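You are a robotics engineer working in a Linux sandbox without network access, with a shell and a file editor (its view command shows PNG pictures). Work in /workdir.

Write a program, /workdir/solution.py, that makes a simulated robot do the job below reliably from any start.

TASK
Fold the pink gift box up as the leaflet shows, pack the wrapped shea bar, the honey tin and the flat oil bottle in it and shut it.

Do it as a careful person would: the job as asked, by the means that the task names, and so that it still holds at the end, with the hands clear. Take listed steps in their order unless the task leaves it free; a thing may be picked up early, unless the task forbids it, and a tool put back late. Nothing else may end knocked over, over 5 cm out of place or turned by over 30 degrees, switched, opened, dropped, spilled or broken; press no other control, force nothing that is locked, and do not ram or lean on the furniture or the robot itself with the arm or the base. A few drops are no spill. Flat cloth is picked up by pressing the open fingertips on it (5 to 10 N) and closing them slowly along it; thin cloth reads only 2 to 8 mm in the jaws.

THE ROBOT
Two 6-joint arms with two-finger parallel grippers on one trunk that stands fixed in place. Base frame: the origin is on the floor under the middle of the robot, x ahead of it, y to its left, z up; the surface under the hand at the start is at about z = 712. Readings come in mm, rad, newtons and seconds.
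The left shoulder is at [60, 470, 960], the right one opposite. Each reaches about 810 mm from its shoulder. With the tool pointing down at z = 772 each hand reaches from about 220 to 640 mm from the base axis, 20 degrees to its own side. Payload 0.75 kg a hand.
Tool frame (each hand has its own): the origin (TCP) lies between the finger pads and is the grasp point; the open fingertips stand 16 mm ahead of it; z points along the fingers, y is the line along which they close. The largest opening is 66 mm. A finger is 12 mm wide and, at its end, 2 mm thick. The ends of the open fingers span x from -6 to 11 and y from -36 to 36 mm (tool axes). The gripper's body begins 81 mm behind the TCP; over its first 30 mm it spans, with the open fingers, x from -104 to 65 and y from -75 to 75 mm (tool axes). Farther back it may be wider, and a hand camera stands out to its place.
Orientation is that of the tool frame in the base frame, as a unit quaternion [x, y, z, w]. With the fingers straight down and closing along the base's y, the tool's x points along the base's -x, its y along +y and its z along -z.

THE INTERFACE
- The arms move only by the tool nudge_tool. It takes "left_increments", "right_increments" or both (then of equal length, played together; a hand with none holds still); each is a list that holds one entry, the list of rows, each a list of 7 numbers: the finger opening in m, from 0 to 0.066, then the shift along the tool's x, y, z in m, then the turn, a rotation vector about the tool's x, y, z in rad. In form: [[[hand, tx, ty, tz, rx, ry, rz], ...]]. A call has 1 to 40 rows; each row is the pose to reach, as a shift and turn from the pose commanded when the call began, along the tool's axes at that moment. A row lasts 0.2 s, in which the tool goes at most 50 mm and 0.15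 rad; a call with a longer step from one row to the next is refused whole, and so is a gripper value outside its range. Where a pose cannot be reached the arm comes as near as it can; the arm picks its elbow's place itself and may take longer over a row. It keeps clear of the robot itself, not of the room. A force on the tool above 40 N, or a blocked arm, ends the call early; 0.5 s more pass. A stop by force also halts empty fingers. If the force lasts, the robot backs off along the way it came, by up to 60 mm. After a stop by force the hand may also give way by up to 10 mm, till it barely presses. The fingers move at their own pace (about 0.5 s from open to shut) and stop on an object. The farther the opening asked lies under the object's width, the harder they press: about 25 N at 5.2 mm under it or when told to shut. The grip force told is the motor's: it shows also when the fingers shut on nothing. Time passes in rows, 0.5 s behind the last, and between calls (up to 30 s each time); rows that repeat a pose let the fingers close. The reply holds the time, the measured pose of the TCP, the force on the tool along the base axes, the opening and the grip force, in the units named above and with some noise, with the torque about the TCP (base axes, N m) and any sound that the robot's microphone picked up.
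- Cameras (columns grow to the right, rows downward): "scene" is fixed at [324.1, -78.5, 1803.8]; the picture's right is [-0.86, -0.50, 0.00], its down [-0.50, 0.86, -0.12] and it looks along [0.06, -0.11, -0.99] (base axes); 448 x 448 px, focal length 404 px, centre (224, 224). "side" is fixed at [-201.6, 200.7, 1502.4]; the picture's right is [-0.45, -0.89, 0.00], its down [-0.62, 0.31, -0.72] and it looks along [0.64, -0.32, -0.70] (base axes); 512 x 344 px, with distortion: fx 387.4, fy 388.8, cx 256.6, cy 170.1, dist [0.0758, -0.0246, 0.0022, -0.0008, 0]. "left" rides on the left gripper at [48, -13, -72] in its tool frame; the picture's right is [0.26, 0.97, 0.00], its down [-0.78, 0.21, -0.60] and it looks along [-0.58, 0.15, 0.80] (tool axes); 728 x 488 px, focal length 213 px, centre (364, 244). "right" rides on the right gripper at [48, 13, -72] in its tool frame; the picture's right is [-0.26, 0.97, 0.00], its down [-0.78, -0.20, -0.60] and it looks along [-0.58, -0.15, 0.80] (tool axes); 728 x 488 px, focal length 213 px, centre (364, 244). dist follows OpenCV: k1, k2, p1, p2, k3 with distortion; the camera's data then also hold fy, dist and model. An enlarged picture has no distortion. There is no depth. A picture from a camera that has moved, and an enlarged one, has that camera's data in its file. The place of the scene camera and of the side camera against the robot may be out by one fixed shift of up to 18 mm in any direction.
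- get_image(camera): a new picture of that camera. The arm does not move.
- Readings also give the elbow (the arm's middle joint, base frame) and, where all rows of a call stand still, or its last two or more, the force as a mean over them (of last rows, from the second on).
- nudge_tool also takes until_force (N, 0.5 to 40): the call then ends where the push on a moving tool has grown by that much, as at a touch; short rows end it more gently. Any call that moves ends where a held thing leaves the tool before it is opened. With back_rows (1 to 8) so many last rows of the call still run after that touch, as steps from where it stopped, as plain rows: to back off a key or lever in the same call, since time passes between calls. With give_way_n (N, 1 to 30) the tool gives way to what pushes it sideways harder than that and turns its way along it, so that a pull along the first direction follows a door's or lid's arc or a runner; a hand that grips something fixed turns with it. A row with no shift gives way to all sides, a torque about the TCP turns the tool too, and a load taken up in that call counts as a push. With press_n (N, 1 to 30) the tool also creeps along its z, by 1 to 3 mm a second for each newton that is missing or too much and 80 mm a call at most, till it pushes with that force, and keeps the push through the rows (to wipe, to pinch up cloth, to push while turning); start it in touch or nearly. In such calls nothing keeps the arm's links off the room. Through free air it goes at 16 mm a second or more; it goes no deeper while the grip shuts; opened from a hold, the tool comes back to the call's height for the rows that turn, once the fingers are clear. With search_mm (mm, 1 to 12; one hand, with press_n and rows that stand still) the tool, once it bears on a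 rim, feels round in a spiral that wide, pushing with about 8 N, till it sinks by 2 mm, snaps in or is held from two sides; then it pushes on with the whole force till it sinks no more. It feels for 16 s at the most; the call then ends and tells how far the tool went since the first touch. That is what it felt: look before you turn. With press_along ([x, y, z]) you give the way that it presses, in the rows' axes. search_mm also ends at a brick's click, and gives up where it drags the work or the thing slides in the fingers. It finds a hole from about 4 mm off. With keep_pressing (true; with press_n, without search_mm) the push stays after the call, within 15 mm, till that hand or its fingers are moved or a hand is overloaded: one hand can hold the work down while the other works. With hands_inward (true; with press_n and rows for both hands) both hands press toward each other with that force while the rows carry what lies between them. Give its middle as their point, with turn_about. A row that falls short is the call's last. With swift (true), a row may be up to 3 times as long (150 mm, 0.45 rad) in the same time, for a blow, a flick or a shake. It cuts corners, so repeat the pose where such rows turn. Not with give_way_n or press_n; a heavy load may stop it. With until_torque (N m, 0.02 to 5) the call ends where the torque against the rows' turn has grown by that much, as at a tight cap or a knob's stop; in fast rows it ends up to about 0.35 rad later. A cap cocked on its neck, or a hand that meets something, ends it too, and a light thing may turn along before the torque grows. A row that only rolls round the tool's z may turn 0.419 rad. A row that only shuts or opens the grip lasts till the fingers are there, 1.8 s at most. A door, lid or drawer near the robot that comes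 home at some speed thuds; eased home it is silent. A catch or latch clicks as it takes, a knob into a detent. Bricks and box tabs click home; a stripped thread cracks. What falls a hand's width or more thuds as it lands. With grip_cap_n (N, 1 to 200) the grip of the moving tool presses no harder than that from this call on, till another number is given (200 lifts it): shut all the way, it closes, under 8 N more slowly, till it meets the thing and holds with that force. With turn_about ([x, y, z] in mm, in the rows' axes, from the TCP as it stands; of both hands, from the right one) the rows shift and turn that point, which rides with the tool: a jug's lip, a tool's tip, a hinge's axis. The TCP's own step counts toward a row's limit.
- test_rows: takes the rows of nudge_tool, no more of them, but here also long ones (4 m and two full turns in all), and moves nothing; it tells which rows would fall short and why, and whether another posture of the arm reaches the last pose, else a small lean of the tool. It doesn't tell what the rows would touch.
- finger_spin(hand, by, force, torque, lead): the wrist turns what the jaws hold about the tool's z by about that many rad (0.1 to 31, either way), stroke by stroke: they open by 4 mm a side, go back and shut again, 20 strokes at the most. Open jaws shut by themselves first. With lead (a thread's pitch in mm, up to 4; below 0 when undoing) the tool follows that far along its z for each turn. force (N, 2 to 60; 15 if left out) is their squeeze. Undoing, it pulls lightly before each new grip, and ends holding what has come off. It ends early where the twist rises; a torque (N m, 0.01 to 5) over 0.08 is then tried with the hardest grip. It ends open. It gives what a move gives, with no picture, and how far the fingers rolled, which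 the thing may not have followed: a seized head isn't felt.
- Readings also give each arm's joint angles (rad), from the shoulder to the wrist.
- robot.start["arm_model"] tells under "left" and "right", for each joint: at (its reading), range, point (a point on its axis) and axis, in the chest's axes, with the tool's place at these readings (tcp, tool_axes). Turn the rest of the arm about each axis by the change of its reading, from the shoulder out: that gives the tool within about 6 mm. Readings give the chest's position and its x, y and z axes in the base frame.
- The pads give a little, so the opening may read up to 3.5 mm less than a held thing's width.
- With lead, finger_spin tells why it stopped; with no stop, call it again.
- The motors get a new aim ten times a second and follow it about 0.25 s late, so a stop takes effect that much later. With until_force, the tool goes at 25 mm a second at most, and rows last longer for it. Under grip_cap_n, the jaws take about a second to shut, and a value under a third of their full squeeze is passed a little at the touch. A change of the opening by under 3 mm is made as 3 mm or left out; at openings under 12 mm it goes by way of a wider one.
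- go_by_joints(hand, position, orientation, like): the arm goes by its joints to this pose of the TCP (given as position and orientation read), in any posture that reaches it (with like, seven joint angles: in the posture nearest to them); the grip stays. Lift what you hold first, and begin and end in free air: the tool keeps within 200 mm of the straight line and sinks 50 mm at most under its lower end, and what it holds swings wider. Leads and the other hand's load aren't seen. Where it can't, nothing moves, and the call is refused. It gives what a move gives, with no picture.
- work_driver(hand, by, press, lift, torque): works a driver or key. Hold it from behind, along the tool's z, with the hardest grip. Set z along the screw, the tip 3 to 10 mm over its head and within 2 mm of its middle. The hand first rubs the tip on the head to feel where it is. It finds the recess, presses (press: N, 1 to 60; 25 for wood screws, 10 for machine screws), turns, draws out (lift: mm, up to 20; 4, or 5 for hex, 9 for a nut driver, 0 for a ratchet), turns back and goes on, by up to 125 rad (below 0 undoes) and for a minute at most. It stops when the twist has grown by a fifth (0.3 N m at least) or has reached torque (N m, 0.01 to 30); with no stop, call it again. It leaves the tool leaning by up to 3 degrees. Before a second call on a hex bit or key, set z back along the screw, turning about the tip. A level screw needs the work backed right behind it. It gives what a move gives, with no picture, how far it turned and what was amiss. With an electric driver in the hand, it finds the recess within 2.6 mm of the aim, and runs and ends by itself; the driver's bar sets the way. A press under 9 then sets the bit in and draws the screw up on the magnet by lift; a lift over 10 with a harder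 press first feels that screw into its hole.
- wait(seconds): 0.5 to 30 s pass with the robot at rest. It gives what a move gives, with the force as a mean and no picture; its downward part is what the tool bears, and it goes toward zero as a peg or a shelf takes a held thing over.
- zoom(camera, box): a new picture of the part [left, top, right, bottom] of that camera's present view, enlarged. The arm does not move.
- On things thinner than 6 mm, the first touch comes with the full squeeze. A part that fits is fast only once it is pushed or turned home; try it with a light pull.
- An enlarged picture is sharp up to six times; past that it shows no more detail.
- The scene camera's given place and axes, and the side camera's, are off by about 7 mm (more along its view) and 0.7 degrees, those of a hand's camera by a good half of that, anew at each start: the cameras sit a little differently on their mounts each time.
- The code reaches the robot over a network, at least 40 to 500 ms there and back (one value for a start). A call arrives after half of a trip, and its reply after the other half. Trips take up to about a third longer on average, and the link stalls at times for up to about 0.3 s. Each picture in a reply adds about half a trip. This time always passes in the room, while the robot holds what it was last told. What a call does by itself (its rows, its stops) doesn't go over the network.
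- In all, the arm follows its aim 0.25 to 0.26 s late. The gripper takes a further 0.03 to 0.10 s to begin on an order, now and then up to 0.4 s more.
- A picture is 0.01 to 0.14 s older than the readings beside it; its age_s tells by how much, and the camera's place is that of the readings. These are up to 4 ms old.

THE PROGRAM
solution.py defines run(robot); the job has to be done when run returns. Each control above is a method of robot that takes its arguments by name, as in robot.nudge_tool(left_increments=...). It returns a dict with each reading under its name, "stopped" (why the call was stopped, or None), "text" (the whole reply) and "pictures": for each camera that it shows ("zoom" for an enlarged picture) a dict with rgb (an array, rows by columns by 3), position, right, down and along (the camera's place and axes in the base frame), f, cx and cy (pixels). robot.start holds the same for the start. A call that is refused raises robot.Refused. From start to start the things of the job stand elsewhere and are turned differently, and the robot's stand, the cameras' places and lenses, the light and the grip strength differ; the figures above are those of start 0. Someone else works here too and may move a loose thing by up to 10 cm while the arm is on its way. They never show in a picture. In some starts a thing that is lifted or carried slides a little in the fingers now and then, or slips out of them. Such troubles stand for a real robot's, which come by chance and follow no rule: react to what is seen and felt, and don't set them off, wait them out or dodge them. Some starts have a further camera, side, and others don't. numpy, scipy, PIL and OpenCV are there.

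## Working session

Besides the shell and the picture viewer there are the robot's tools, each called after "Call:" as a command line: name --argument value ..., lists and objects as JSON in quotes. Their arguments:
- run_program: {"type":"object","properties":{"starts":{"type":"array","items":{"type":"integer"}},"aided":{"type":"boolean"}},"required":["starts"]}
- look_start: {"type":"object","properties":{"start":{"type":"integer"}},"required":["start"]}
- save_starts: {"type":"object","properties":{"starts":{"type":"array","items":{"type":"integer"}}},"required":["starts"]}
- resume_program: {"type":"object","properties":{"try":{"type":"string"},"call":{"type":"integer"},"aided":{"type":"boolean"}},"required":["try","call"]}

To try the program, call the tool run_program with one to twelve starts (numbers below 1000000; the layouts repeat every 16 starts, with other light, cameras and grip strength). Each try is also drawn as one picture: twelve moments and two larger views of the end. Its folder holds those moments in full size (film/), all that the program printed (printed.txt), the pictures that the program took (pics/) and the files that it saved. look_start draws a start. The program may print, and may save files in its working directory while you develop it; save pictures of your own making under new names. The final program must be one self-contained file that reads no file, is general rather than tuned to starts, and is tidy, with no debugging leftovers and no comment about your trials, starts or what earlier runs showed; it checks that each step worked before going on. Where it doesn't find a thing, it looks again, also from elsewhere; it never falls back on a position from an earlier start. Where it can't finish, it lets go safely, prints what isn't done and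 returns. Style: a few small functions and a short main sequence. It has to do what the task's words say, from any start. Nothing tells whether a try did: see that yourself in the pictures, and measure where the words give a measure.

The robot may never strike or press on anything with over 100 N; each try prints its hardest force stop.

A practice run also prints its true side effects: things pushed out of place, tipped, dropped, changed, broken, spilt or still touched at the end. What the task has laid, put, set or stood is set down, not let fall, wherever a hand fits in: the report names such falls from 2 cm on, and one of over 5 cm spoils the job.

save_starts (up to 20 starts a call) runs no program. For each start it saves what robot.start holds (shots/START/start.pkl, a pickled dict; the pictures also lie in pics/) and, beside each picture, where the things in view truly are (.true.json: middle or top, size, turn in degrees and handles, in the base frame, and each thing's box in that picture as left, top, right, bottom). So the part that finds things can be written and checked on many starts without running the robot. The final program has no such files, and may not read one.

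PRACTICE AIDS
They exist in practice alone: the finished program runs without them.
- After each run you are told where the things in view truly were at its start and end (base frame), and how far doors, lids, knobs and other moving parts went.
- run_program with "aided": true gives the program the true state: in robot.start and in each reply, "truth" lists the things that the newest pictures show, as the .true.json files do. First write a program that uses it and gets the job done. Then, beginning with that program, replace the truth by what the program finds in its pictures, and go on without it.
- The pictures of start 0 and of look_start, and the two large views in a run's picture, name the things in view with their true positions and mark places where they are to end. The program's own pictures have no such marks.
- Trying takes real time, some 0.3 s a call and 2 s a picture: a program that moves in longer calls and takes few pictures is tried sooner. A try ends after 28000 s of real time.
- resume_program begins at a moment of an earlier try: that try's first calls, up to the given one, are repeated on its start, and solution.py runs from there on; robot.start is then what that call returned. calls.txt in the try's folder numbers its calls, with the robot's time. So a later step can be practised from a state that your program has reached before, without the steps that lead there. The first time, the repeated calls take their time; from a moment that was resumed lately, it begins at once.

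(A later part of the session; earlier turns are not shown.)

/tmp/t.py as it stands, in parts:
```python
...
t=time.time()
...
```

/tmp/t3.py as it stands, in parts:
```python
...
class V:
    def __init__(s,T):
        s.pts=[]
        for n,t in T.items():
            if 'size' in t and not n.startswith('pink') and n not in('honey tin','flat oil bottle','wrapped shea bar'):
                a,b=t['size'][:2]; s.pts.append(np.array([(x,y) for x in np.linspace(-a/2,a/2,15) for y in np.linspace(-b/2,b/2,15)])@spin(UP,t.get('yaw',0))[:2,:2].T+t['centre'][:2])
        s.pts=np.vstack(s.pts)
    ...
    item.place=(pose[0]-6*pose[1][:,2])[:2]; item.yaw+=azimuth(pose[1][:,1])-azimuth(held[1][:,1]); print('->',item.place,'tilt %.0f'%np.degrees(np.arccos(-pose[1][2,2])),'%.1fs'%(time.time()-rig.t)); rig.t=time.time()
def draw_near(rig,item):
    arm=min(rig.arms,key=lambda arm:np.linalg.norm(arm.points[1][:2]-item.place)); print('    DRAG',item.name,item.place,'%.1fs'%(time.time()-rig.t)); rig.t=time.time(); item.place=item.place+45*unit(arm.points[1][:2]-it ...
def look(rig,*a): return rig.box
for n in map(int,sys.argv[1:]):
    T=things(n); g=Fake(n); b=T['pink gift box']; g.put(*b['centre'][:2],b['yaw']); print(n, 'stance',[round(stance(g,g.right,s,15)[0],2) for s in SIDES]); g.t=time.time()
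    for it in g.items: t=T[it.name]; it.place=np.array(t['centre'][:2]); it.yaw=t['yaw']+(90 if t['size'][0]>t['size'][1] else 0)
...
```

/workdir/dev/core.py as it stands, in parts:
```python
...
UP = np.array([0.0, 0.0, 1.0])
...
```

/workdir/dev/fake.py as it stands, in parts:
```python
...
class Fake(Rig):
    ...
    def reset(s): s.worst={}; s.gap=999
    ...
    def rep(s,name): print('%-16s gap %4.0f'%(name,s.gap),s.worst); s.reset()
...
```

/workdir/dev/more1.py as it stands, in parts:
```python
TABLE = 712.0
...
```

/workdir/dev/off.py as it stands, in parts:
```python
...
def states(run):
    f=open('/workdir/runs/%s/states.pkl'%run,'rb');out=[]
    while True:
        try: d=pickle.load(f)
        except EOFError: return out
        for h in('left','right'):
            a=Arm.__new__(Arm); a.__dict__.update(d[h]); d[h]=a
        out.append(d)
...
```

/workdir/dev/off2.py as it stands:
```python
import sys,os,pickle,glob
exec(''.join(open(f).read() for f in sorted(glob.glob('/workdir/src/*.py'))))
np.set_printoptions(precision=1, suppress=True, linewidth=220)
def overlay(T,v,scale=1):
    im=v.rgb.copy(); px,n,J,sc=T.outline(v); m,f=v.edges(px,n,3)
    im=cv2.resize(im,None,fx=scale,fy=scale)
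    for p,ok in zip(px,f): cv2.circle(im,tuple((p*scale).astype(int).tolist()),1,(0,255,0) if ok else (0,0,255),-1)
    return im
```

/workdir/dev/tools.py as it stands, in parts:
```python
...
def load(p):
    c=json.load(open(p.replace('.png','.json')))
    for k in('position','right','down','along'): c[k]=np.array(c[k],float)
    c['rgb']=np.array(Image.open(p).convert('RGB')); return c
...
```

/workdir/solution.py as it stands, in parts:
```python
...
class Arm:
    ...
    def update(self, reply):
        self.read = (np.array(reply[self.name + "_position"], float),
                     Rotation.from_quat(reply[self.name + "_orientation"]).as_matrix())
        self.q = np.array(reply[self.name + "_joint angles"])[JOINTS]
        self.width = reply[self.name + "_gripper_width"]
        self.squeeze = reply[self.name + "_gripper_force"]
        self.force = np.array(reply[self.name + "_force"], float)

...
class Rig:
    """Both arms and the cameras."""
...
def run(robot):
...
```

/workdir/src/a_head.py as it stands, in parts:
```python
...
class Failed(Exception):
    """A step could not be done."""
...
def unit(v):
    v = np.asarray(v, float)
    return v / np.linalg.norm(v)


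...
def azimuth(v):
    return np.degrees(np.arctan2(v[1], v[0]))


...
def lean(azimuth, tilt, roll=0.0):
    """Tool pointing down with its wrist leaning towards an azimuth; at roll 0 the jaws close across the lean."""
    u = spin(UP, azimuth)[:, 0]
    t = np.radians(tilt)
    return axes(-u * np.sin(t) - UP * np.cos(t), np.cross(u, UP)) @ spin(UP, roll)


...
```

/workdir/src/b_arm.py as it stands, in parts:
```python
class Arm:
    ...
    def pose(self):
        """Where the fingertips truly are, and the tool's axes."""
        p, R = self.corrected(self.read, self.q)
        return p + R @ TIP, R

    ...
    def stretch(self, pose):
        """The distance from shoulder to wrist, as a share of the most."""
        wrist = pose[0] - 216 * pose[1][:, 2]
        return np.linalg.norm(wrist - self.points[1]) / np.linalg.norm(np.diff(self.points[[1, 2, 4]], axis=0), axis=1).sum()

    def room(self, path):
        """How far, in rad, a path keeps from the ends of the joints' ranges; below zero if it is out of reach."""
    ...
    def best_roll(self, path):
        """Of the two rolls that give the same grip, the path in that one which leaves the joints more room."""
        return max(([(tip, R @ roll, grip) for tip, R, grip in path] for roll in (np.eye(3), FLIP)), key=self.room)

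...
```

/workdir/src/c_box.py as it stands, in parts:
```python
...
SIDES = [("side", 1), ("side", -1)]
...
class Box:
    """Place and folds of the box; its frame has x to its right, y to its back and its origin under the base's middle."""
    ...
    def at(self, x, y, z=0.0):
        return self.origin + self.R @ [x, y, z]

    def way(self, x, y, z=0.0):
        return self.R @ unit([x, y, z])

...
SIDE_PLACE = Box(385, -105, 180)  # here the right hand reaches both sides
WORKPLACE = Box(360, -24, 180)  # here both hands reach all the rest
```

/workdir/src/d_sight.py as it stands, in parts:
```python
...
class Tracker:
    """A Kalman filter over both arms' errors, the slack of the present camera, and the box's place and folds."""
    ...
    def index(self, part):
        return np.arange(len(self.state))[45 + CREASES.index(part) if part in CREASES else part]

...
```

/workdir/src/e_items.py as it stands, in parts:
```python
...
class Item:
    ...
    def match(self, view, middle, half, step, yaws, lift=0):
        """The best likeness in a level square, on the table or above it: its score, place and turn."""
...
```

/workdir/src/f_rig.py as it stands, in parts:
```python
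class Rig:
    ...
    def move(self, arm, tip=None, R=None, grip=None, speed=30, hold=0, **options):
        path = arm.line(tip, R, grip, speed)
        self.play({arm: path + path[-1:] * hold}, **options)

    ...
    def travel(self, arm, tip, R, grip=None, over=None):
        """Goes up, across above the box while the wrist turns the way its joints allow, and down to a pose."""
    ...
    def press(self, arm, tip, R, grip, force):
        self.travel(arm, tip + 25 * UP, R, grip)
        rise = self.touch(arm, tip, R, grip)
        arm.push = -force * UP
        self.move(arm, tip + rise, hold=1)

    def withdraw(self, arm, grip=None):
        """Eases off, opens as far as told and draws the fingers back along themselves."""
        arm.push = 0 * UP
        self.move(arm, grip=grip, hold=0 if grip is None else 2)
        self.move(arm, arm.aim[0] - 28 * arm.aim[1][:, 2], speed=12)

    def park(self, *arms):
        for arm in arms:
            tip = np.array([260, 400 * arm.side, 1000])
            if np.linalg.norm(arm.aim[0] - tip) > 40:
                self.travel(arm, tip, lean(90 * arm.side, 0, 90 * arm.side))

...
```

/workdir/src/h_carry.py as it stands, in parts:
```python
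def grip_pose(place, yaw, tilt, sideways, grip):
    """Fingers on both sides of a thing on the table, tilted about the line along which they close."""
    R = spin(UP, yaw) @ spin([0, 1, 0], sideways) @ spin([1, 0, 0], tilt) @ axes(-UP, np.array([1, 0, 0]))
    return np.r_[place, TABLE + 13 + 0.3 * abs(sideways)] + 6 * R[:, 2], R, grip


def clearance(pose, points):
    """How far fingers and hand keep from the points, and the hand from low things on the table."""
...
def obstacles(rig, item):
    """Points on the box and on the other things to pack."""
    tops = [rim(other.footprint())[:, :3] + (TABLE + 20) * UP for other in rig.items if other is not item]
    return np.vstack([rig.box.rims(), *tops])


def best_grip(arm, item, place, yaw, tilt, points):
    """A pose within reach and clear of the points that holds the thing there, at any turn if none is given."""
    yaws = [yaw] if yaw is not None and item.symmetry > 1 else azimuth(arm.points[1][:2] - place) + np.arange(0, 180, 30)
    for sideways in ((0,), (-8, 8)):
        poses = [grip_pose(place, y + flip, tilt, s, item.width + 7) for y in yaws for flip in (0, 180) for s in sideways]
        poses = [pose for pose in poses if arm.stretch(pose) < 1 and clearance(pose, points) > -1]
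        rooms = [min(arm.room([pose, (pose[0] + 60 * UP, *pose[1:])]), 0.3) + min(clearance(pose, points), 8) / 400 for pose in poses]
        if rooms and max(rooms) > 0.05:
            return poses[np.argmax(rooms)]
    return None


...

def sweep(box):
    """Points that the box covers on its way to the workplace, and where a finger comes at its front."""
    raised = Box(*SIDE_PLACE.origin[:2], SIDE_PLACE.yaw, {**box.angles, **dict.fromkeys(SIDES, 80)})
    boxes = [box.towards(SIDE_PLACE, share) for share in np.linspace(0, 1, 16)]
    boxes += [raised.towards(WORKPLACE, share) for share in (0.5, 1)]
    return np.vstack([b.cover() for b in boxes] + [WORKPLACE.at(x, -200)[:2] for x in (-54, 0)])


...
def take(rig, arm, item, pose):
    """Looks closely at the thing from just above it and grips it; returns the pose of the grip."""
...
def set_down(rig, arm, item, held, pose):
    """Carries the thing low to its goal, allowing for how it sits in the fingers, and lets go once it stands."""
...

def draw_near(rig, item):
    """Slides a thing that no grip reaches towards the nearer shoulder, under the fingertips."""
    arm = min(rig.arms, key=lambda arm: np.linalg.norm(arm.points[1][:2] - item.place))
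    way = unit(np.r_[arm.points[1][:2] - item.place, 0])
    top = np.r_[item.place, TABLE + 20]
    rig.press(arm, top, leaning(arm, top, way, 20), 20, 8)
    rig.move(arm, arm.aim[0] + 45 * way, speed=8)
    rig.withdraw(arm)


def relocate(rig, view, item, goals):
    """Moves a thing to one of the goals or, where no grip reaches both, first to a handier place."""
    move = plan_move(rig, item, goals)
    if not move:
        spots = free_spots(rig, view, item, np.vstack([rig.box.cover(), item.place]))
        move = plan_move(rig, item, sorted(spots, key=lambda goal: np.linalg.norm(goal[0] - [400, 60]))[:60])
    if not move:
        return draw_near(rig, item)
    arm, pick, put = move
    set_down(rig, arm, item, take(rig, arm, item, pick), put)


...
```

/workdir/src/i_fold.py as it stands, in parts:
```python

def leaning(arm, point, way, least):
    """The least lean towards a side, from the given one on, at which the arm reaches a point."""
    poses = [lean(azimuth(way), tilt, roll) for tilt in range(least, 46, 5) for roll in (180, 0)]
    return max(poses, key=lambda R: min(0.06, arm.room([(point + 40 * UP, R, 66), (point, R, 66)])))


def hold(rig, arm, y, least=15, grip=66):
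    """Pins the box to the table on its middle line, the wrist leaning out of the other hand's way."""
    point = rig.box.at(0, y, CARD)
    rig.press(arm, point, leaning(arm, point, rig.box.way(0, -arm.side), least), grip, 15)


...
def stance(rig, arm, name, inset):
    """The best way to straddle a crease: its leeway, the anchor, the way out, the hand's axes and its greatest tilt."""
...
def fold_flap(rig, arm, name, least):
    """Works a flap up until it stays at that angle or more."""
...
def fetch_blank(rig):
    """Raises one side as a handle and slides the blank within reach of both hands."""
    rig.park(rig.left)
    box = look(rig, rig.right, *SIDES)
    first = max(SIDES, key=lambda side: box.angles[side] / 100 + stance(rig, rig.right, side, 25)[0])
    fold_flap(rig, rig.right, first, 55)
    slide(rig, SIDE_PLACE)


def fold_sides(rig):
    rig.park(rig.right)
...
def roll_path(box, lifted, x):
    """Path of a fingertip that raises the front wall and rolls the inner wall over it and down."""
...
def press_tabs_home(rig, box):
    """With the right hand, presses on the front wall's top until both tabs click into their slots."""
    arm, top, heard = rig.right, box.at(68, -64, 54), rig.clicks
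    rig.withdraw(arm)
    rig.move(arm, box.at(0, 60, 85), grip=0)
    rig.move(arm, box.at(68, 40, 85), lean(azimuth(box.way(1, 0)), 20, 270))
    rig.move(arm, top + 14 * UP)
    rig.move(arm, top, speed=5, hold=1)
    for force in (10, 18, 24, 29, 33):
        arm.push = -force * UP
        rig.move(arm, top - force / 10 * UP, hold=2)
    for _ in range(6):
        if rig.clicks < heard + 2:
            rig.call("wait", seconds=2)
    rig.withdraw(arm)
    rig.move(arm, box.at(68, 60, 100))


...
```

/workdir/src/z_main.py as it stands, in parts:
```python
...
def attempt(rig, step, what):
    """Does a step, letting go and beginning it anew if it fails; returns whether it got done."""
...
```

```bash
cd /workdir; python3 - <<'E'
p='src/i_fold.py'; s=open(p).read()
s=s.replace('''    rig.move(arm, box.at(0, 60, 85), grip=0)
    rig.move(arm, box.at(68, 40, 85), lean(azimuth(box.way(1, 0)), 20, 270))
    rig.move(arm, top + 14 * UP)
''','''    rig.move(arm, box.at(30, 60, 85), grip=0)
    rig.travel(arm, top + 14 * UP, lean(azimuth(box.way(1, 0)), 20, 270), over=TABLE + 80)
''')
s=s.replace('''    rig.withdraw(arm)
    rig.move(arm, box.at(68, 60, 100))
''','''    rig.withdraw(arm)
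    rig.travel(arm, box.at(30, 120, 110), lean(azimuth(box.way(0, 1)), 35), over=TABLE + 80)
''')
s=s.replace('''    box = look(rig, rig.right, *SIDES)
    first = max(SIDES, key=lambda side: box.angles[side] / 100 + stance(rig, rig.right, side, 25)[0])
    fold_flap(rig, rig.right, first, 55)
''','''    box = look(rig, rig.right, *SIDES)
    leeways = {side: min(stance(rig, rig.right, side, 16)[0], 0.1) for side in SIDES}
    if max(leeways.values()) < 0.02:
        drag(rig, rig.right, box.at(0, 40, CARD), unit(SIDE_PLACE.origin - box.origin), 15)
        raise Failed("neither side was within reach")
    fold_flap(rig, rig.right, max(SIDES, key=lambda side: leeways[side] + box.angles[side] / 1000), 55)
''')
a=s.index('def leaning('); b=s.index('def hold(')
lean_src=s[a:b]; s=s[:a]+s[b:]
open(p,'w').write(s)
p='src/h_carry.py'; s=open(p).read()
a=s.index('def draw_near('); b=s.index('def relocate(')
s=s[:a]+lean_src+'''def drag(rig, arm, point, way, force):
    """Slides what lies under a point a little way along the table, with the fingertips pressed on it."""
    rig.press(arm, point, leaning(arm, point, arm.points[1] - point, 15), 20, force)
    rig.move(arm, arm.aim[0] + 55 * way, speed=8)
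    rig.withdraw(arm)


'''+s[b:]
s=s.replace('''    if not move:
        return draw_near(rig, item)
    arm, pick, put = move
    set_down(rig, arm, item, take(rig, arm, item, pick), put)
''','''    if move:
        arm, pick, put = move
        set_down(rig, arm, item, take(rig, arm, item, pick), put)
    else:
        arm = min(rig.arms, key=lambda arm: np.linalg.norm(arm.points[1][:2] - item.place))
        drag(rig, arm, np.r_[item.place, TABLE + 19], unit(np.r_[arm.points[1][:2] - item.place, 0]), 8)
''')
a=s.index('def best_grip('); b=s.index('def sweep(')
s=s[:a]+'''def best_grip(arm, item, place, yaw, tilt, sideways, points):
    """A pose within reach and clear of the points that holds the thing there, at any turn if none is given."""
    yaws = [yaw] if yaw is not None and item.symmetry > 1 else azimuth(arm.points[1][:2] - place) + np.arange(0, 180, 30)
    for side in sorted({0, sideways, -sideways}, key=abs):
        poses = [grip_pose(place, y + flip, tilt, side, item.width + 7) for y in yaws for flip in (0, 180)]
        poses = [pose for pose in poses if arm.stretch(pose) < 1 and clearance(pose, points) > -1]
        merits = [min(arm.room([pose, (pose[0] + 60 * UP, *pose[1:])]), 0.3, 0.1 + clearance(pose, points) / 50) for pose in poses]
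        if max(merits, default=0) > 0.04:
            return poses[np.argmax(merits)]
    return None


def plan_move(rig, item, goals):
    """The arm and its poses at both ends for moving a thing to the first goal (place, turn) that the least tilt reaches."""
    points = obstacles(rig, item)
    tilts = sorted(product((0, 10, -10, 20, -20, 28, -28, 36, -36, 44), (0, 8)), key=lambda t: abs(t[0]) + 3 * t[1])
    for tilt, arm in product(tilts, rig.arms):
        pick = best_grip(arm, item, item.place, item.yaw, *tilt, points)
        for goal in goals if pick else ():
            put = best_grip(arm, item, *goal, *tilt, points)
            if put:
                return arm, pick, put
    return None


'''+s[b:]
open(p,'w').write(s)
p='src/c_box.py'; s=open(p).read()
s=s.replace("Box(360, -24, 180)","Box(362, -24, 180)")
open(p,'w').write(s)
E
python3 /tmp/t.py 362 -24 180 | sed -n 7,8p
sed -i 's/        s.pts=\[\]/        s.pts=[np.array([[0,0]])]/; s/^def draw_near(rig,item):/def drag(rig,arm,p,way,f):\n    item=min(rig.items,key=lambda i:np.linalg.norm(i.place-p[:2]))/; s/item.place+45/item.place+55/; s/\[round(stance(g,g.right,s,15)\[0\],2)/[float(round(stance(g,g.right,s,15)[0],2))/' /tmp/t3.py
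python3 /tmp/t3.py 0 3 4 5 6 > /tmp/a.txt & python3 /tmp/t3.py 7 9 12 14 15 > /tmp/b.txt; wait; cat /tmp/a.txt /tmp/b.txt
```

```text
tabs             gap    1 {'right': (0.06, 'trunk', 1, [288.0, 40.0, 780.0], 'move')}
hold             gap  137 {'right': (0.21, 'lo', 5, [260.0, -400.0, 1000.0], 'travel'), 'left': (0.18, 'hi', 1, [416.0, 44.0, 730.0], 'move')}
0 stance [-0.38, 0.22]
    left ey tin [344.  89.] tilt 0 -> [500. 180.] tilt 0 0.4s
    right bottle [454.  18.] tilt 20 -> [ 600. -160.] tilt 20 0.4s
  pack
    right ea bar [585. -80.] tilt 28 -> [300. 120.] tilt 28 0.3s
    left ea bar [300. 120.] tilt 0 -> [321. -52.] tilt 0 0.0s
    left ey tin [500. 180.] tilt 0 -> [361.   2.] tilt 0 0.1s
    right bottle [ 600. -160.] tilt 20 -> [405. -49.] tilt 20 0.0s
3 stance [-0.14, 0.11]
    left ey tin [335. 146.] tilt 0 -> [500. 180.] tilt 0 0.4s
    left bottle [488. 104.] tilt 0 -> [580. 220.] tilt 0 0.8s
  pack
    DRAG wrapped shea bar [573.  36.] 0.2s
    left ea bar [531.   71.5] tilt 13 -> [321. -52.] tilt 10 0.1s
    left ey tin [500. 180.] tilt 0 -> [361.   2.] tilt 0 0.1s
    left bottle [580. 220.] tilt 20 -> [405. -49.] tilt 20 0.0s
4 stance [0.23, -28.25]
    left ey tin [249. 153.] tilt 0 -> [260. 220.] tilt 0 0.4s
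    left bottle [379. 171.] tilt 0 -> [380. 260.] tilt 0 0.4s
  pack
    left ea bar [581. 112.] tilt 21 -> [321. -52.] tilt 20 0.2s
    left ey tin [260. 220.] tilt 0 -> [361.   2.] tilt 0 0.1s
    left bottle [380. 260.] tilt 20 -> [405. -49.] tilt 20 0.1s
5 stance [0.27, -0.1]
    left ey tin [339.  54.] tilt 0 -> [500. 220.] tilt 0 0.4s
    left ea bar [427. 109.] tilt 0 -> [580. 220.] tilt 0 0.5s
  pack
    left bottle [513. 140.] tilt 20 -> [405. -49.] tilt 20 0.1s
    left ey tin [500. 220.] tilt 0 -> [361.   2.] tilt 0 0.0s
    left ea bar [580. 220.] tilt 0 -> [321. -52.] tilt 0 0.0s
6 stance [0.16, 0.24]
    left ea bar [418. 197.] tilt 0 -> [480. 220.] tilt 0 0.3s
  pack
    left ey tin [323. 207.] tilt 0 -> [361.   2.] tilt 0 0.2s
    left bottle [604.  98.] tilt 36 -> [400. 120.] tilt 36 0.2s
    left bottle [400. 120.] tilt 20 -> [405. -49.] tilt 20 0.1s
    left ea bar [480. 220.] tilt 0 -> [321. -52.] tilt 0 0.0s
7 stance [0.25, 0.34]
    left ey tin [310.  98.] tilt 0 -> [500. 200.] tilt 0 0.4s
    left ea bar [459.  73.] tilt 0 -> [580. 220.] tilt 0 0.6s
  pack
    left bottle [548. 136.] tilt 20 -> [405. -49.] tilt 20 0.1s
    left ey tin [500. 200.] tilt 0 -> [361.   2.] tilt 0 0.1s
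    left ea bar [580. 220.] tilt 0 -> [321. -52.] tilt 0 0.0s
9 stance [-0.09, 0.29]
    right ey tin [547. -70.] tilt 20 -> [ 600. -140.] tilt 20 0.4s
    left ea bar [330. 143.] tilt 0 -> [500. 180.] tilt 0 0.3s
  pack
    left ea bar [500. 180.] tilt 0 -> [321. -52.] tilt 0 0.1s
    DRAG flat oil bottle [590.  99.] 0.1s
    left bottle [544.9 130.5] tilt 13 -> [405. -49.] tilt 13 0.1s
    right ey tin [ 600. -140.] tilt 20 -> [361.   2.] tilt 20 0.1s
12 stance [-0.26, 0.36]
    left ey tin [326. 203.] tilt 0 -> [300. 220.] tilt 0 0.4s
  pack
    left ey tin [300. 220.] tilt 0 -> [361.   2.] tilt 0 0.2s
    left bottle [518. 197.] tilt 20 -> [405. -49.] tilt 20 0.1s
    DRAG wrapped shea bar [629. 103.] 0.1s
    DRAG wrapped shea bar [582.8 132.8] 0.2s
    left ea bar [536.6 162.6] tilt 0 -> [321. -52.] tilt 0 0.0s
14 stance [0.2, 0.14]
    left ey tin [291. 159.] tilt 0 -> [300. 220.] tilt 0 0.4s
  pack
    DRAG wrapped shea bar [595.  45.] 0.2s
    left ea bar [551.9  79.2] tilt 21 -> [321. -52.] tilt 20 0.1s
    left ey tin [300. 220.] tilt 0 -> [361.   2.] tilt 0 0.1s
    left bottle [553. 188.] tilt 20 -> [405. -49.] tilt 20 0.1s
15 stance [0.2, -0.04]
    left ey tin [274. 125.] tilt 0 -> [540. 180.] tilt 0 0.4s
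    left bottle [470. 131.] tilt 0 -> [560. 260.] tilt 0 0.3s
  pack
    left ea bar [586. 116.] tilt 21 -> [321. -52.] tilt 20 0.1s
    left ey tin [540. 180.] tilt 0 -> [361.   2.] tilt 0 0.1s
    left bottle [560. 260.] tilt 20 -> [405. -49.] tilt 20 0.1s
```

```bash
cd /workdir; cat > /tmp/t2.py <<'E'
exec(open('/workdir/dev/fake.py').read())
for W in ((362,-24,180),(354,-30,177),(370,-18,183)):
 for roll in (75,270,300):
  for via in ((68,0,85),(68,20,85),(85,-10,85),(85,20,85)):
    g=Fake(); L,R=g.arms; g.put(*W,{'inner':26,**dict.fromkeys(SIDES,85)}); g.park(L,R)
    hold(g,R,35,least=35,grip=12); b=g.box
    path=L.best_roll(roll_path(b,26,-54)); L.aim=(b.at(-54,-68.3,18),path[-1][1],0); top=b.at(68,-64,54); M=lean(azimuth(b.way(1,0)),20,roll)
    g.reset(); g.withdraw(R); g.move(R,b.at(30,70,85),grip=0); g.travel(R,b.at(*via),M,over=TABLE+80); g.move(R,top+14*UP); g.move(R,top); g.withdraw(R); g.move(R,b.at(*via)); g.park(R)
    if W[2]==180 or via==(85,-10,85): g.rep(f'{W[0]} {roll} {via}')
E
python3 /tmp/t2.py
```

```text
362 75 (68, 0, 85) gap   29 {'right': (0.05, 'trunk', 5, [291.0, 40.0, 775.0], 'move')}
362 75 (68, 20, 85) gap   29 {'right': (0.05, 'trunk', 5, [291.0, 40.0, 775.0], 'move')}
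362 75 (85, -10, 85) gap   29 {'right': (0.05, 'trunk', 5, [291.0, 40.0, 775.0], 'move')}
362 75 (85, 20, 85) gap   29 {'right': (0.05, 'trunk', 5, [291.0, 40.0, 775.0], 'move')}
362 270 (68, 0, 85) gap   29 {'right': (0.07, 'trunk', 1, [291.0, 40.0, 775.0], 'move')}
362 270 (68, 20, 85) gap   29 {'right': (0.07, 'trunk', 1, [291.0, 40.0, 775.0], 'move')}
362 270 (85, -10, 85) gap   29 {'right': (0.07, 'trunk', 1, [291.0, 40.0, 775.0], 'move')}
362 270 (85, 20, 85) gap   29 {'right': (0.07, 'trunk', 1, [291.0, 40.0, 775.0], 'move')}
362 300 (68, 0, 85) gap   29 {'right': (0.09, 'trunk', 1, [291.0, 40.0, 775.0], 'move')}
362 300 (68, 20, 85) gap   32 {'right': (0.09, 'trunk', 1, [291.0, 40.0, 775.0], 'move')}
362 300 (85, -10, 85) gap   32 {'right': (0.09, 'trunk', 1, [291.0, 40.0, 775.0], 'move')}
362 300 (85, 20, 85) gap   32 {'right': (0.09, 'trunk', 1, [291.0, 40.0, 775.0], 'move')}
354 75 (85, -10, 85) gap   29 {'right': (0.01, 'trunk', 5, [286.0, 38.0, 775.0], 'move')}
354 270 (85, -10, 85) gap   29 {'right': (0.02, 'trunk', 1, [286.0, 38.0, 775.0], 'move')}
354 300 (85, -10, 85) gap   32 {'right': (0.05, 'trunk', 1, [286.0, 38.0, 775.0], 'move')}
370 75 (85, -10, 85) gap   29 {'right': (0.08, 'trunk', 5, [292.0, 42.0, 784.0], 'move')}
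370 270 (85, -10, 85) gap   29 {'right': (0.09, 'trunk', 1, [292.0, 42.0, 784.0], 'move')}
370 300 (85, -10, 85) gap   32 {'right': (0.1, 'trunk', 1, [292.0, 42.0, 784.0], 'move')}
```

```bash
cd /workdir; python3 - <<'E'
p='src/i_fold.py'; s=open(p).read()
s=s.replace('''    rig.move(arm, box.at(30, 60, 85), grip=0)
    rig.travel(arm, top + 14 * UP, lean(azimuth(box.way(1, 0)), 20, 270), over=TABLE + 80)
''','''    rig.move(arm, box.at(30, 70, 85), grip=0)
    rig.travel(arm, box.at(68, 10, 85), lean(azimuth(box.way(1, 0)), 20, 270), over=TABLE + 80)
    rig.move(arm, top + 14 * UP)
''')
s=s.replace('''    rig.travel(arm, box.at(30, 120, 110), lean(azimuth(box.way(0, 1)), 35), over=TABLE + 80)
''','''    rig.move(arm, box.at(68, 10, 85))
''')
open(p,'w').write(s)
E
cat > dev/h2.py <<'E'

# ---------------------------------------------------------------- development harness
import builtins,pickle,re,sys,time,traceback
np.set_printoptions(precision=1, suppress=True, linewidth=220)
_LOG=open('log.txt','w'); _LOG2=open('log2.txt','w')
def log2(*a,**k): builtins.print(*a,**k,file=_LOG2,flush=True)
def print(*a,**k): builtins.print(*a,**k,file=_LOG,flush=True); log2(*a,**k)
SHORT={('side',-1):('left side','LS'),('side',1):('right side','RS'),('ear',-1,-1):('left front ear','LFE'),('ear',1,-1):('right front ear','RFE'),('ear',-1,1):('left back ear','LBE'),('ear',1,1):('right back ear','RBE'),'front':('front wall','FW'),'top':('wall top','WT'),'inner':('inner wall','IW'),'back':('back wall','BW'),'lid':('lid','LID'),'flap':('lid flap','FLAP'),('wing',-1):('left lid wing','LW'),('wing',1):('right lid wing','RW')}
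D=dict(n=0,clock=0,seen={},last={},step=0); _T0=time.time()
def tang(k):
    t=D['seen'].get('pink gift box '+SHORT[k][0]); return t and t['now']
def tr(full=True):
    b=D['seen'].get('pink gift box'); cur={}
    if b: cur['box']='(%d %d %d y%d t%d)'%(*b['centre'],b['yaw'],b['tilt'])
    cur.update({k:'%s=%d'%(v[1],round(tang(k))) for k,v in SHORT.items() if tang(k) is not None})
    for k in('honey tin','flat oil bottle','wrapped shea bar'):
        t=D['seen'].get(k)
        if t and not full: cur[k]='%s(%d %d %d y%d t%d)'%(k.split()[-1],*t['centre'],t.get('yaw',0),t.get('tilt',0))
    last=D['last']
    if not full: D['last']=cur
    return ' '.join(v for k,v in cur.items() if (full and not v.endswith('=0')) or (not full and last.get(k)!=v))
def save(g):
    d=dict(D=D,state=g.tracker.state,cov=g.tracker.cov,arms=[a.__dict__ for a in g.arms],items=[(i.place,i.yaw) for i in g.items],
           rest={k:v for k,v in g.__dict__.items() if isinstance(v,(int,float,bool,tuple)) and k!='arms'})
    with open('states.pkl','ab') as f: pickle.dump(d,f)
_call=Rig.call
def call(g,tool,**k):
    try: r=_call(g,tool,**k)
    except g.robot.Refused as e: D['n']+=1; print('   REFUSED',tool,e); raise
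    D['n']+=1; D['clock']=r.get('clock',D['clock']); D['seen'].update({x['name']:x for x in r.get('truth') or []})
    m=[l for l in r['text'].split('\n') if not re.match('clock|left_|right_|chest |(left|right) joints allow|[0-9.]+ times|taken|stopped in|stops so far|$',l)]
    if m and tool not in('zoom','get_image'): print('   TEXT',D['n'],[l[:150] for l in m])
    return r
Rig.call=call
_play=Rig.play
def play(g,paths,**o):
    try: _play(g,paths,**o)
    finally:
        for a in paths:
            p,R=a.pose(); b=g.box; f=sys._getframe(1); names=[]
            while len(names)<2: 
                if f.f_code.co_name not in('move','wrapped'): names.append(f.f_code.co_name)
                f=f.f_back
            log2(D['n'],a.name[0].upper(),'%.0fs'%D['clock'],'/'.join(names),(p-b.origin)@b.R,'e',(p-a.aim[0])@b.R,'F',np.round(a.force).astype(int),'w',a.width,'%.0fN'%a.squeeze,tr(False))
Rig.play=play
_fit=Tracker.fit
def fit(T,view,loose=()):
    ok=_fit(T,view,loose); (log2 if ok else print)('   fit',D['n'],ok,'%d/%d in %.2f ar %.2f s %.0f'%T.quality); return ok
Tracker.fit=fit
def est(g,loose):
    b=g.box; t=D['seen'].get('pink gift box'); s='(%d %d y%.0f)'%(*b.origin[:2],b.yaw)
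    if t:
        s+=' err %s %.1f'%(b.origin[:2]-t['centre'][:2],(b.yaw-t['yaw']+180)%360-180)
    for k in CREASES:
        if k in loose or (tang(k) is not None and abs(tang(k)-b.angles[k])>6): s+=' %s=%.0f'%(SHORT[k][1],b.angles[k])+('/%.0f'%tang(k) if tang(k) is not None else '')
    return s
def wrap(name):
    f=globals()[name]
    def wrapped(g,*a,**k):
        save(g); n=D['n']; lab=' '.join(x.name.split()[-1] if isinstance(x,(Arm,Item)) else SHORT[x][1] if isinstance(x,(str,tuple)) and all(isinstance(y,(str,int)) for y in x) and x in SHORT else '%.0f'%x if isinstance(x,(int,float)) else '' for x in a)
        try: r=f(g,*a,**k)
        except Exception as e: print(n,name,lab,'RAISED',repr(e)[:120],tr()); raise
        more=''
        if name=='look': more=est(g,a[1:])
        elif name in('find_items','take','set_down','drag'):
            for i in g.items if name=='find_items' else [x for x in a if isinstance(x,Item)]:
                t=D['seen'].get(i.name); more+=' %s %s y%.0f s%.2f'%(i.name.split()[-1],i.place,i.yaw,i.score)+(' true %s y%d t%d'%(np.round(t['centre']).astype(int),t.get('yaw',0),t.get('tilt',0)) if t else '')
            if name!='find_items': more+=' w%.1f'%a[0].width
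        elif name in('press_tabs_home','roll_front_in','swing_lid','tuck_flap'): more=tr()
        print(n,'%ds'%D['clock'],name,lab.strip(),more); return r
    globals()[name]=wrapped
for _n in 'look stroke crease pinch_and_lead take set_down drag hold roll_front_in press_tabs_home swing_lid tuck_flap find_items'.split(): wrap(_n)
def resume(robot,run,n):
    f=open('/workdir/runs/%s/states.pkl'%run,'rb')
    while True:
        d=pickle.load(f)
        if d['D']['n']==n: break
    start=robot.start; first=pickle.load(open('/workdir/runs/%s/start.pkl'%run,'rb')); pickle.dump(first,open('start.pkl','wb'))
    class B: start=first
    g=Rig(B); g.robot=robot; g.__dict__.update(d['rest']); D.update(d['D']); g.tracker.state[:]=d['state']; g.tracker.cov=d['cov']
    for a,x in zip(g.arms,d['arms']): a.__dict__.update({k:v for k,v in x.items() if k not in('error','range')})
    for i,x in zip(g.items,d['items']): i.place,i.yaw=x; i.score=0
    return g
def go(robot,frm=None,until=99,step=None):
    if frm: g=resume(robot,*frm)
    else: pickle.dump(robot.start,open('start.pkl','wb')); g=Rig(robot); D['seen'].update({x['name']:x for x in robot.start.get('truth') or []})
    try:
        for i,(s,what) in enumerate(STEPS):
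            if (D['step'] if step is None else step)<=i<=until:
                D['step']=i; save(g); print('=====',i,s.__name__,'call',D['n'],'%ds'%D['clock'],'real %ds'%(time.time()-_T0),tr())
                if not attempt(g,s,what): print('GAVE UP'); break
        else: g.park(*g.arms)
    except Exception: print(traceback.format_exc())
    D['step']+=1; save(g); print('===== end call',D['n'],'%ds'%D['clock'],'real %ds'%(time.time()-_T0),tr())
E
cat > dev/b2.sh <<'E'
#!/bin/sh
# build solution.py from src, the harness and the arguments of go()
cd /workdir; cat src/*.py dev/h2.py > solution.py; echo "def run(robot): go(robot,$1)" >> solution.py; python3 -m py_compile solution.py
E
chmod +x dev/b2.sh; dev/b2.sh "until=3"
```

```text
(no output)
```

Call:
run_program --starts '[15,11,0]' --aided true

```text
start 15: the program ran to its end; ended at 671 s after 245 calls; force stops 1, the hardest at 40 N; side effects: none; picture: runs/057_start15/film.png
truly, at the start (base frame, mm): pink gift box middle [432.0, -93.0, 713.0], turned 178.0 degrees; wrapped shea bar middle [586.0, 116.0, 722.0], turned -154.0 degrees; pink gift box inside top [432.0, -94.0, 715.0], turned 178.0 degrees; honey tin middle [274.0, 125.0, 722.0], turned -2.0 degrees; flat oil bottle middle [470.0, 131.0, 721.0], turned 162.0 degrees; pink gift box right side middle [321.0, -88.0, 713.0], turned to 0.0 degrees (shut 90.0, open 0.0); pink gift box right front ear middle [325.0, 9.0, 713.0], turned to -0.0 degrees (shut 90.0, open 0.0); pink gift box right back ear middle [317.0, -183.0, 713.0], turned to 0.0 degrees (shut 90.0, open 0.0); pink gift box front wall middle [436.0, 3.0, 713.0], turned to -0.0 degrees (shut 90.0, open 0.0); pink gift box back wall middle [428.0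, -188.0, 713.0], turned to -0.0 degrees (shut 90.0, open 0.0); pink gift box wall top middle [437.0, 30.0, 713.0], turned to -0.0 degrees (shut 90.0, open 0.0); pink gift box inner wall middle [438.0, 57.0, 713.0], turned to 0.0 degrees (shut 90.0, open 0.0); pink gift box right lid wing middle [324.0, -278.0, 713.0], turned to 0.0 degrees (shut 90.0, open 0.0); pink gift box left side middle [542.0, -97.0, 713.0], turned to 0.0 degrees (shut 90.0, open 0.0); blue dish middle [396.0, 270.0, 719.0], turned 0.0 degrees; pink gift box lid middle [424.0, -279.0, 713.0], turned to -0.0 degrees (shut 90.0, open 0.0)
truly, at the end (base frame, mm): pink gift box middle [384.0, -103.0, 714.0], turned 177.0 degrees; wrapped shea bar middle [586.0, 116.0, 722.0], turned -154.0 degrees; pink gift box inside top [384.0, -105.0, 715.0], turned 177.0 degrees; honey tin middle [542.0, 179.0, 722.0], turned 176.0 degrees; flat oil bottle middle [581.0, 237.0, 721.0], turned -83.0 degrees; beeswax candle middle [296.0, 385.0, 732.0], turned 0.0 degrees; red candle cup middle [296.0, 465.0, 727.0], turned 0.0 degrees; pink gift box lid flap middle [368.0, -375.0, 714.0], turned to 0.0 degrees (shut 90.0, open 0.0); pink gift box right lid wing middle [273.0, -286.0, 714.0], turned to 0.9 degrees (shut 90.0, open 0.0); white bowl middle [456.0, 400.0, 744.0], turned 0.0 degrees; pink gift box lid middle [373.0, -289.0, 714.0], turned to 0.1 degrees (shut 90.0, open 0.0); pink gift box right back ear middle [289.0, -192.0, 737.0], turned to 0.3 degrees (shut 90.0, open 0.0); blue dish middle [396.0, 270.0, 719.0], turned 0.0 degrees; copper spoon middle [296.0, 608.0, 720.0], turned 90.0 degrees; pink gift box back wall middle [379.0, -198.0, 714.0], turned to -0.1 degrees (shut 90.0,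 open 0.0); pink gift box left lid wing middle [473.0, -298.0, 714.0], turned to 0.0 degrees (shut 90.0, open 0.0)
truly, parts that move: pink gift box right side turns from 90 (shut) to 0 (open) degrees: 0 at the start, 0 to 141 on the way, 83 at the end; pink gift box right front ear turns from 90 (shut) to 0 (open) degrees: -0 at the start, -13.5 to 0.3 on the way, 0.2 at the end; pink gift box right back ear turns from 90 (shut) to 0 (open) degrees: 0 at the start, -13.5 to 0.3 on the way, 0.3 at the end; pink gift box front wall turns from 90 (shut) to 0 (open) degrees: -0 at the start, -0.1 to 0.3 on the way, 0.1 at the end; pink gift box back wall turns from 90 (shut) to 0 (open) degrees: -0 at the start, -0.4 to 1 on the way, -0.1 at the end; pink gift box wall top turns from 90 (shut) to 0 (open) degrees: -0 at the start, -0.3 to -0 on the way, -0.2 at the end; pink gift box inner wall turns from 90 (shut) to 0 (open) degrees: 0 at the start, 0 to 0.3 on the way, 0.2 at the end; pink gift box right lid wing turns from 90 (shut) to 0 (open) degrees: 0 at the start, 0 to 1.1 on the way, 0.9 at the end

start 11: the program ran to its end; ended at 553 s after 256 calls; force stops 0; side effects: none; picture: runs/057_start11/film.png
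truly, at the start (base frame, mm): pink gift box middle [337.0, -211.0, 713.0], turned -33.0 degrees; wrapped shea bar middle [250.0, 22.0, 722.0], turned 174.0 degrees; pink gift box inside top [338.0, -210.0, 715.0], turned -33.0 degrees; honey tin middle [364.0, 112.0, 722.0], turned 56.0 degrees; flat oil bottle middle [506.0, 66.0, 721.0], turned 43.0 degrees; pink gift box back wall middle [389.0, -131.0, 713.0], turned to -0.0 degrees (shut 90.0, open 0.0); pink gift box right back ear middle [482.0, -191.0, 713.0], turned to 0.0 degrees (shut 90.0, open 0.0); pink gift box right side middle [430.0, -271.0, 713.0], turned to 0.0 degrees (shut 90.0, open 0.0); pink gift box left back ear middle [296.0, -71.0, 713.0], turned to 0.0 degrees (shut 90.0, open 0.0); pink gift box left side middle [244.0, -151.0, 713.0], turned to 0.0 degrees (shut 90.0, open 0.0); pink gift box lid middle [438.0, -55.0, 713.0], turned to 0.0 degrees (shut 90.0, open 0.0); pink gift box front wall middle [285.0, -291.0, 713.0], turned to -0.0 degrees (shut 90.0, open 0.0); blue dish middle [346.0, 220.0, 719.0], turned 0.0 degrees; pink gift box right lid wing middle [524.0, -107.0, 713.0], turned to 0.0 degrees (shut 90.0, open 0.0); pink gift box left lid wing middle [356.0, 2.0, 713.0], turned to 0.0 degrees (shut 90.0, open 0.0); pink gift box wall top middle [270.0, -314.0, 713.0], turned to -0.0 degrees (shut 90.0, open 0.0)
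truly, at the end (base frame, mm): pink gift box middle [338.0, -205.0, 713.0], turned -36.0 degrees; wrapped shea bar middle [507.0, 259.0, 722.0], turned -116.0 degrees; pink gift box inside top [339.0, -203.0, 715.0], turned -36.0 degrees; honey tin middle [503.0, 181.0, 722.0], turned -166.0 degrees; flat oil bottle middle [552.0, 101.0, 721.0], turned 51.0 degrees; beeswax candle middle [246.0, 335.0, 732.0], turned 0.0 degrees; red candle cup middle [246.0, 415.0, 727.0], turned 0.0 degrees; pink gift box inner wall middle [250.0, -327.0, 714.0], turned to 0.0 degrees (shut 90.0, open 0.0); white bowl middle [406.0, 350.0, 744.0], turned 0.0 degrees; pink gift box wall top middle [266.0, -305.0, 714.0], turned to 0.0 degrees (shut 90.0, open 0.0); pink gift box front wall middle [282.0, -283.0, 714.0], turned to 0.3 degrees (shut 90.0, open 0.0); pink gift box right front ear middle [371.0, -348.0, 714.0], turned to 0.0 degrees (shut 90.0, open 0.0); copper spoon middle [246.0, 558.0, 720.0], turned 90.0 degrees; warmer base middle [396.0, 540.0, 722.0], turned -90.0 degrees; blue dish middle [346.0, 220.0, 719.0], turned 0.0 degrees; pink gift box left front ear middle [191.0, -219.0, 714.0], turned to 0.2 degrees (shut 90.0, open 0.0)
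truly, parts that move: pink gift box back wall turns from 90 (shut) to 0 (open) degrees: -0 at the start, -0 to 0.2 on the way, 0 at the end; pink gift box right back ear turns from 90 (shut) to 0 (open) degrees: 0 at the start, 0 to 0.2 on the way, 0.2 at the end; pink gift box right side turns from 90 (shut) to 0 (open) degrees: 0 at the start, 0 to 0.3 on the way, 0.3 at the end; pink gift box left back ear turns from 90 (shut) to 0 (open) degrees: 0 at the start, 0 to 0.3 on the way, 0.3 at the end; pink gift box left side turns from 90 (shut) to 0 (open) degrees: 0 at the start, 0 to 0.4 on the way, 0.4 at the end; pink gift box lid turns from 90 (shut) to 0 (open) degrees: 0 at the start, -0.1 to 0 on the way, -0 at the end; pink gift box front wall turns from 90 (shut) to 0 (open) degrees: -0 at the start, -0 to 0.3 on the way, 0.3 at the end; pink gift box right lid wing turns from 90 (shut) to 0 (open) degrees: 0 at the start, 0 to 0.2 on the way, 0.2 at the end

start 0: the program ran to its end; ended at 1186 s after 489 calls; force stops 1, the hardest at 40 N; side effects: none; picture: runs/057_start0/film.png
truly, at the start (base frame, mm): pink gift box middle [268.0, -178.0, 713.0], turned -177.0 degrees; wrapped shea bar middle [585.0, -80.0, 722.0], turned 46.0 degrees; pink gift box inside top [268.0, -179.0, 715.0], turned -177.0 degrees; honey tin middle [344.0, 89.0, 722.0], turned 95.0 degrees; flat oil bottle middle [454.0, 18.0, 721.0], turned 121.0 degrees; pink gift box left front ear middle [374.0, -75.0, 713.0], turned to -0.0 degrees (shut 90.0, open 0.0); pink gift box left back ear middle [383.0, -268.0, 713.0], turned to 0.0 degrees (shut 90.0, open 0.0); blue dish middle [346.0, 220.0, 719.0], turned 0.0 degrees; pink gift box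 left side middle [379.0, -172.0, 713.0], turned to 0.0 degrees (shut 90.0, open 0.0); pink gift box inner wall middle [261.0, -28.0, 713.0], turned to 0.0 degrees (shut 90.0, open 0.0); pink gift box left lid wing middle [377.0, -362.0, 713.0], turned to 0.0 degrees (shut 90.0, open 0.0); pink gift box wall top middle [262.0, -55.0, 713.0], turned to -0.0 degrees (shut 90.0, open 0.0); pink gift box front wall middle [264.0, -82.0, 713.0], turned to -0.0 degrees (shut 90.0, open 0.0); pink gift box back wall middle [273.0, -273.0, 713.0], turned to -0.0 degrees (shut 90.0, open 0.0); pink gift box lid middle [277.0, -364.0, 713.0], turned to -0.0 degrees (shut 90.0, open 0.0); white bowl middle [406.0, 350.0, 744.0], turned 0.0 degrees
truly, at the end (base frame, mm): pink gift box middle [380.0, -56.0, 714.0], turned -172.0 degrees; wrapped shea bar middle [585.0, -80.0, 722.0], turned 46.0 degrees; pink gift box inside top [380.0, -58.0, 715.0], turned -172.0 degrees; honey tin middle [504.0, 178.0, 722.0], turned -124.0 degrees; flat oil bottle middle [601.0, -179.0, 721.0], turned 148.0 degrees; beeswax candle middle [246.0, 335.0, 732.0], turned 0.0 degrees; red candle cup middle [246.0, 415.0, 727.0], turned 0.0 degrees; white bowl middle [406.0, 350.0, 744.0], turned 0.0 degrees; pink gift box right lid wing middle [308.0, -258.0, 714.0], turned to 0.0 degrees (shut 90.0, open 0.0); pink gift box lid flap middle [419.0, -325.0, 713.0], turned to -0.0 degrees (shut 90.0, open 0.0); warmer base middle [396.0, 540.0, 722.0], turned -90.0 degrees; blue dish middle [346.0, 220.0, 719.0], turned 0.0 degrees; pink gift box right back ear middle [295.0, -161.0, 738.0], turned to -28.1 degrees (shut 90.0, open 0.0); pink gift box lid middle [407.0, -240.0, 714.0], turned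 to -0.0 degrees (shut 90.0, open 0.0); leaflet middle [441.0, -645.0, 845.0], turned -164.0 degrees; pink gift box back wall middle [394.0, -151.0, 714.0], turned to 0.0 degrees (shut 90.0, open 0.0)
truly, parts that move: pink gift box left front ear turns from 90 (shut) to 0 (open) degrees: -0 at the start, -0 to 0.1 on the way, 0 at the end; pink gift box left back ear turns from 90 (shut) to 0 (open) degrees: 0 at the start, 0 to 0.2 on the way, 0.1 at the end; pink gift box left side turns from 90 (shut) to 0 (open) degrees: 0 at the start, -0.1 to 111.7 on the way, 61.6 at the end; pink gift box inner wall turns from 90 (shut) to 0 (open) degrees: 0 at the start, 0 to 0.3 on the way, 0.1 at the end; pink gift box left lid wing turns from 90 (shut) to 0 (open) degrees: 0 at the start, 0 to 0.1 on the way, 0.1 at the end; pink gift box wall top turns from 90 (shut) to 0 (open) degrees: -0 at the start, -0.3 to -0 on the way, -0.1 at the end; pink gift box front wall turns from 90 (shut) to 0 (open) degrees: -0 at the start, -0.1 to 0.2 on the way, -0 at the end; pink gift box back wall turns from 90 (shut) to 0 (open) degrees: -0 at the start, -0.1 to 0.2 on the way, 0 at the end
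```

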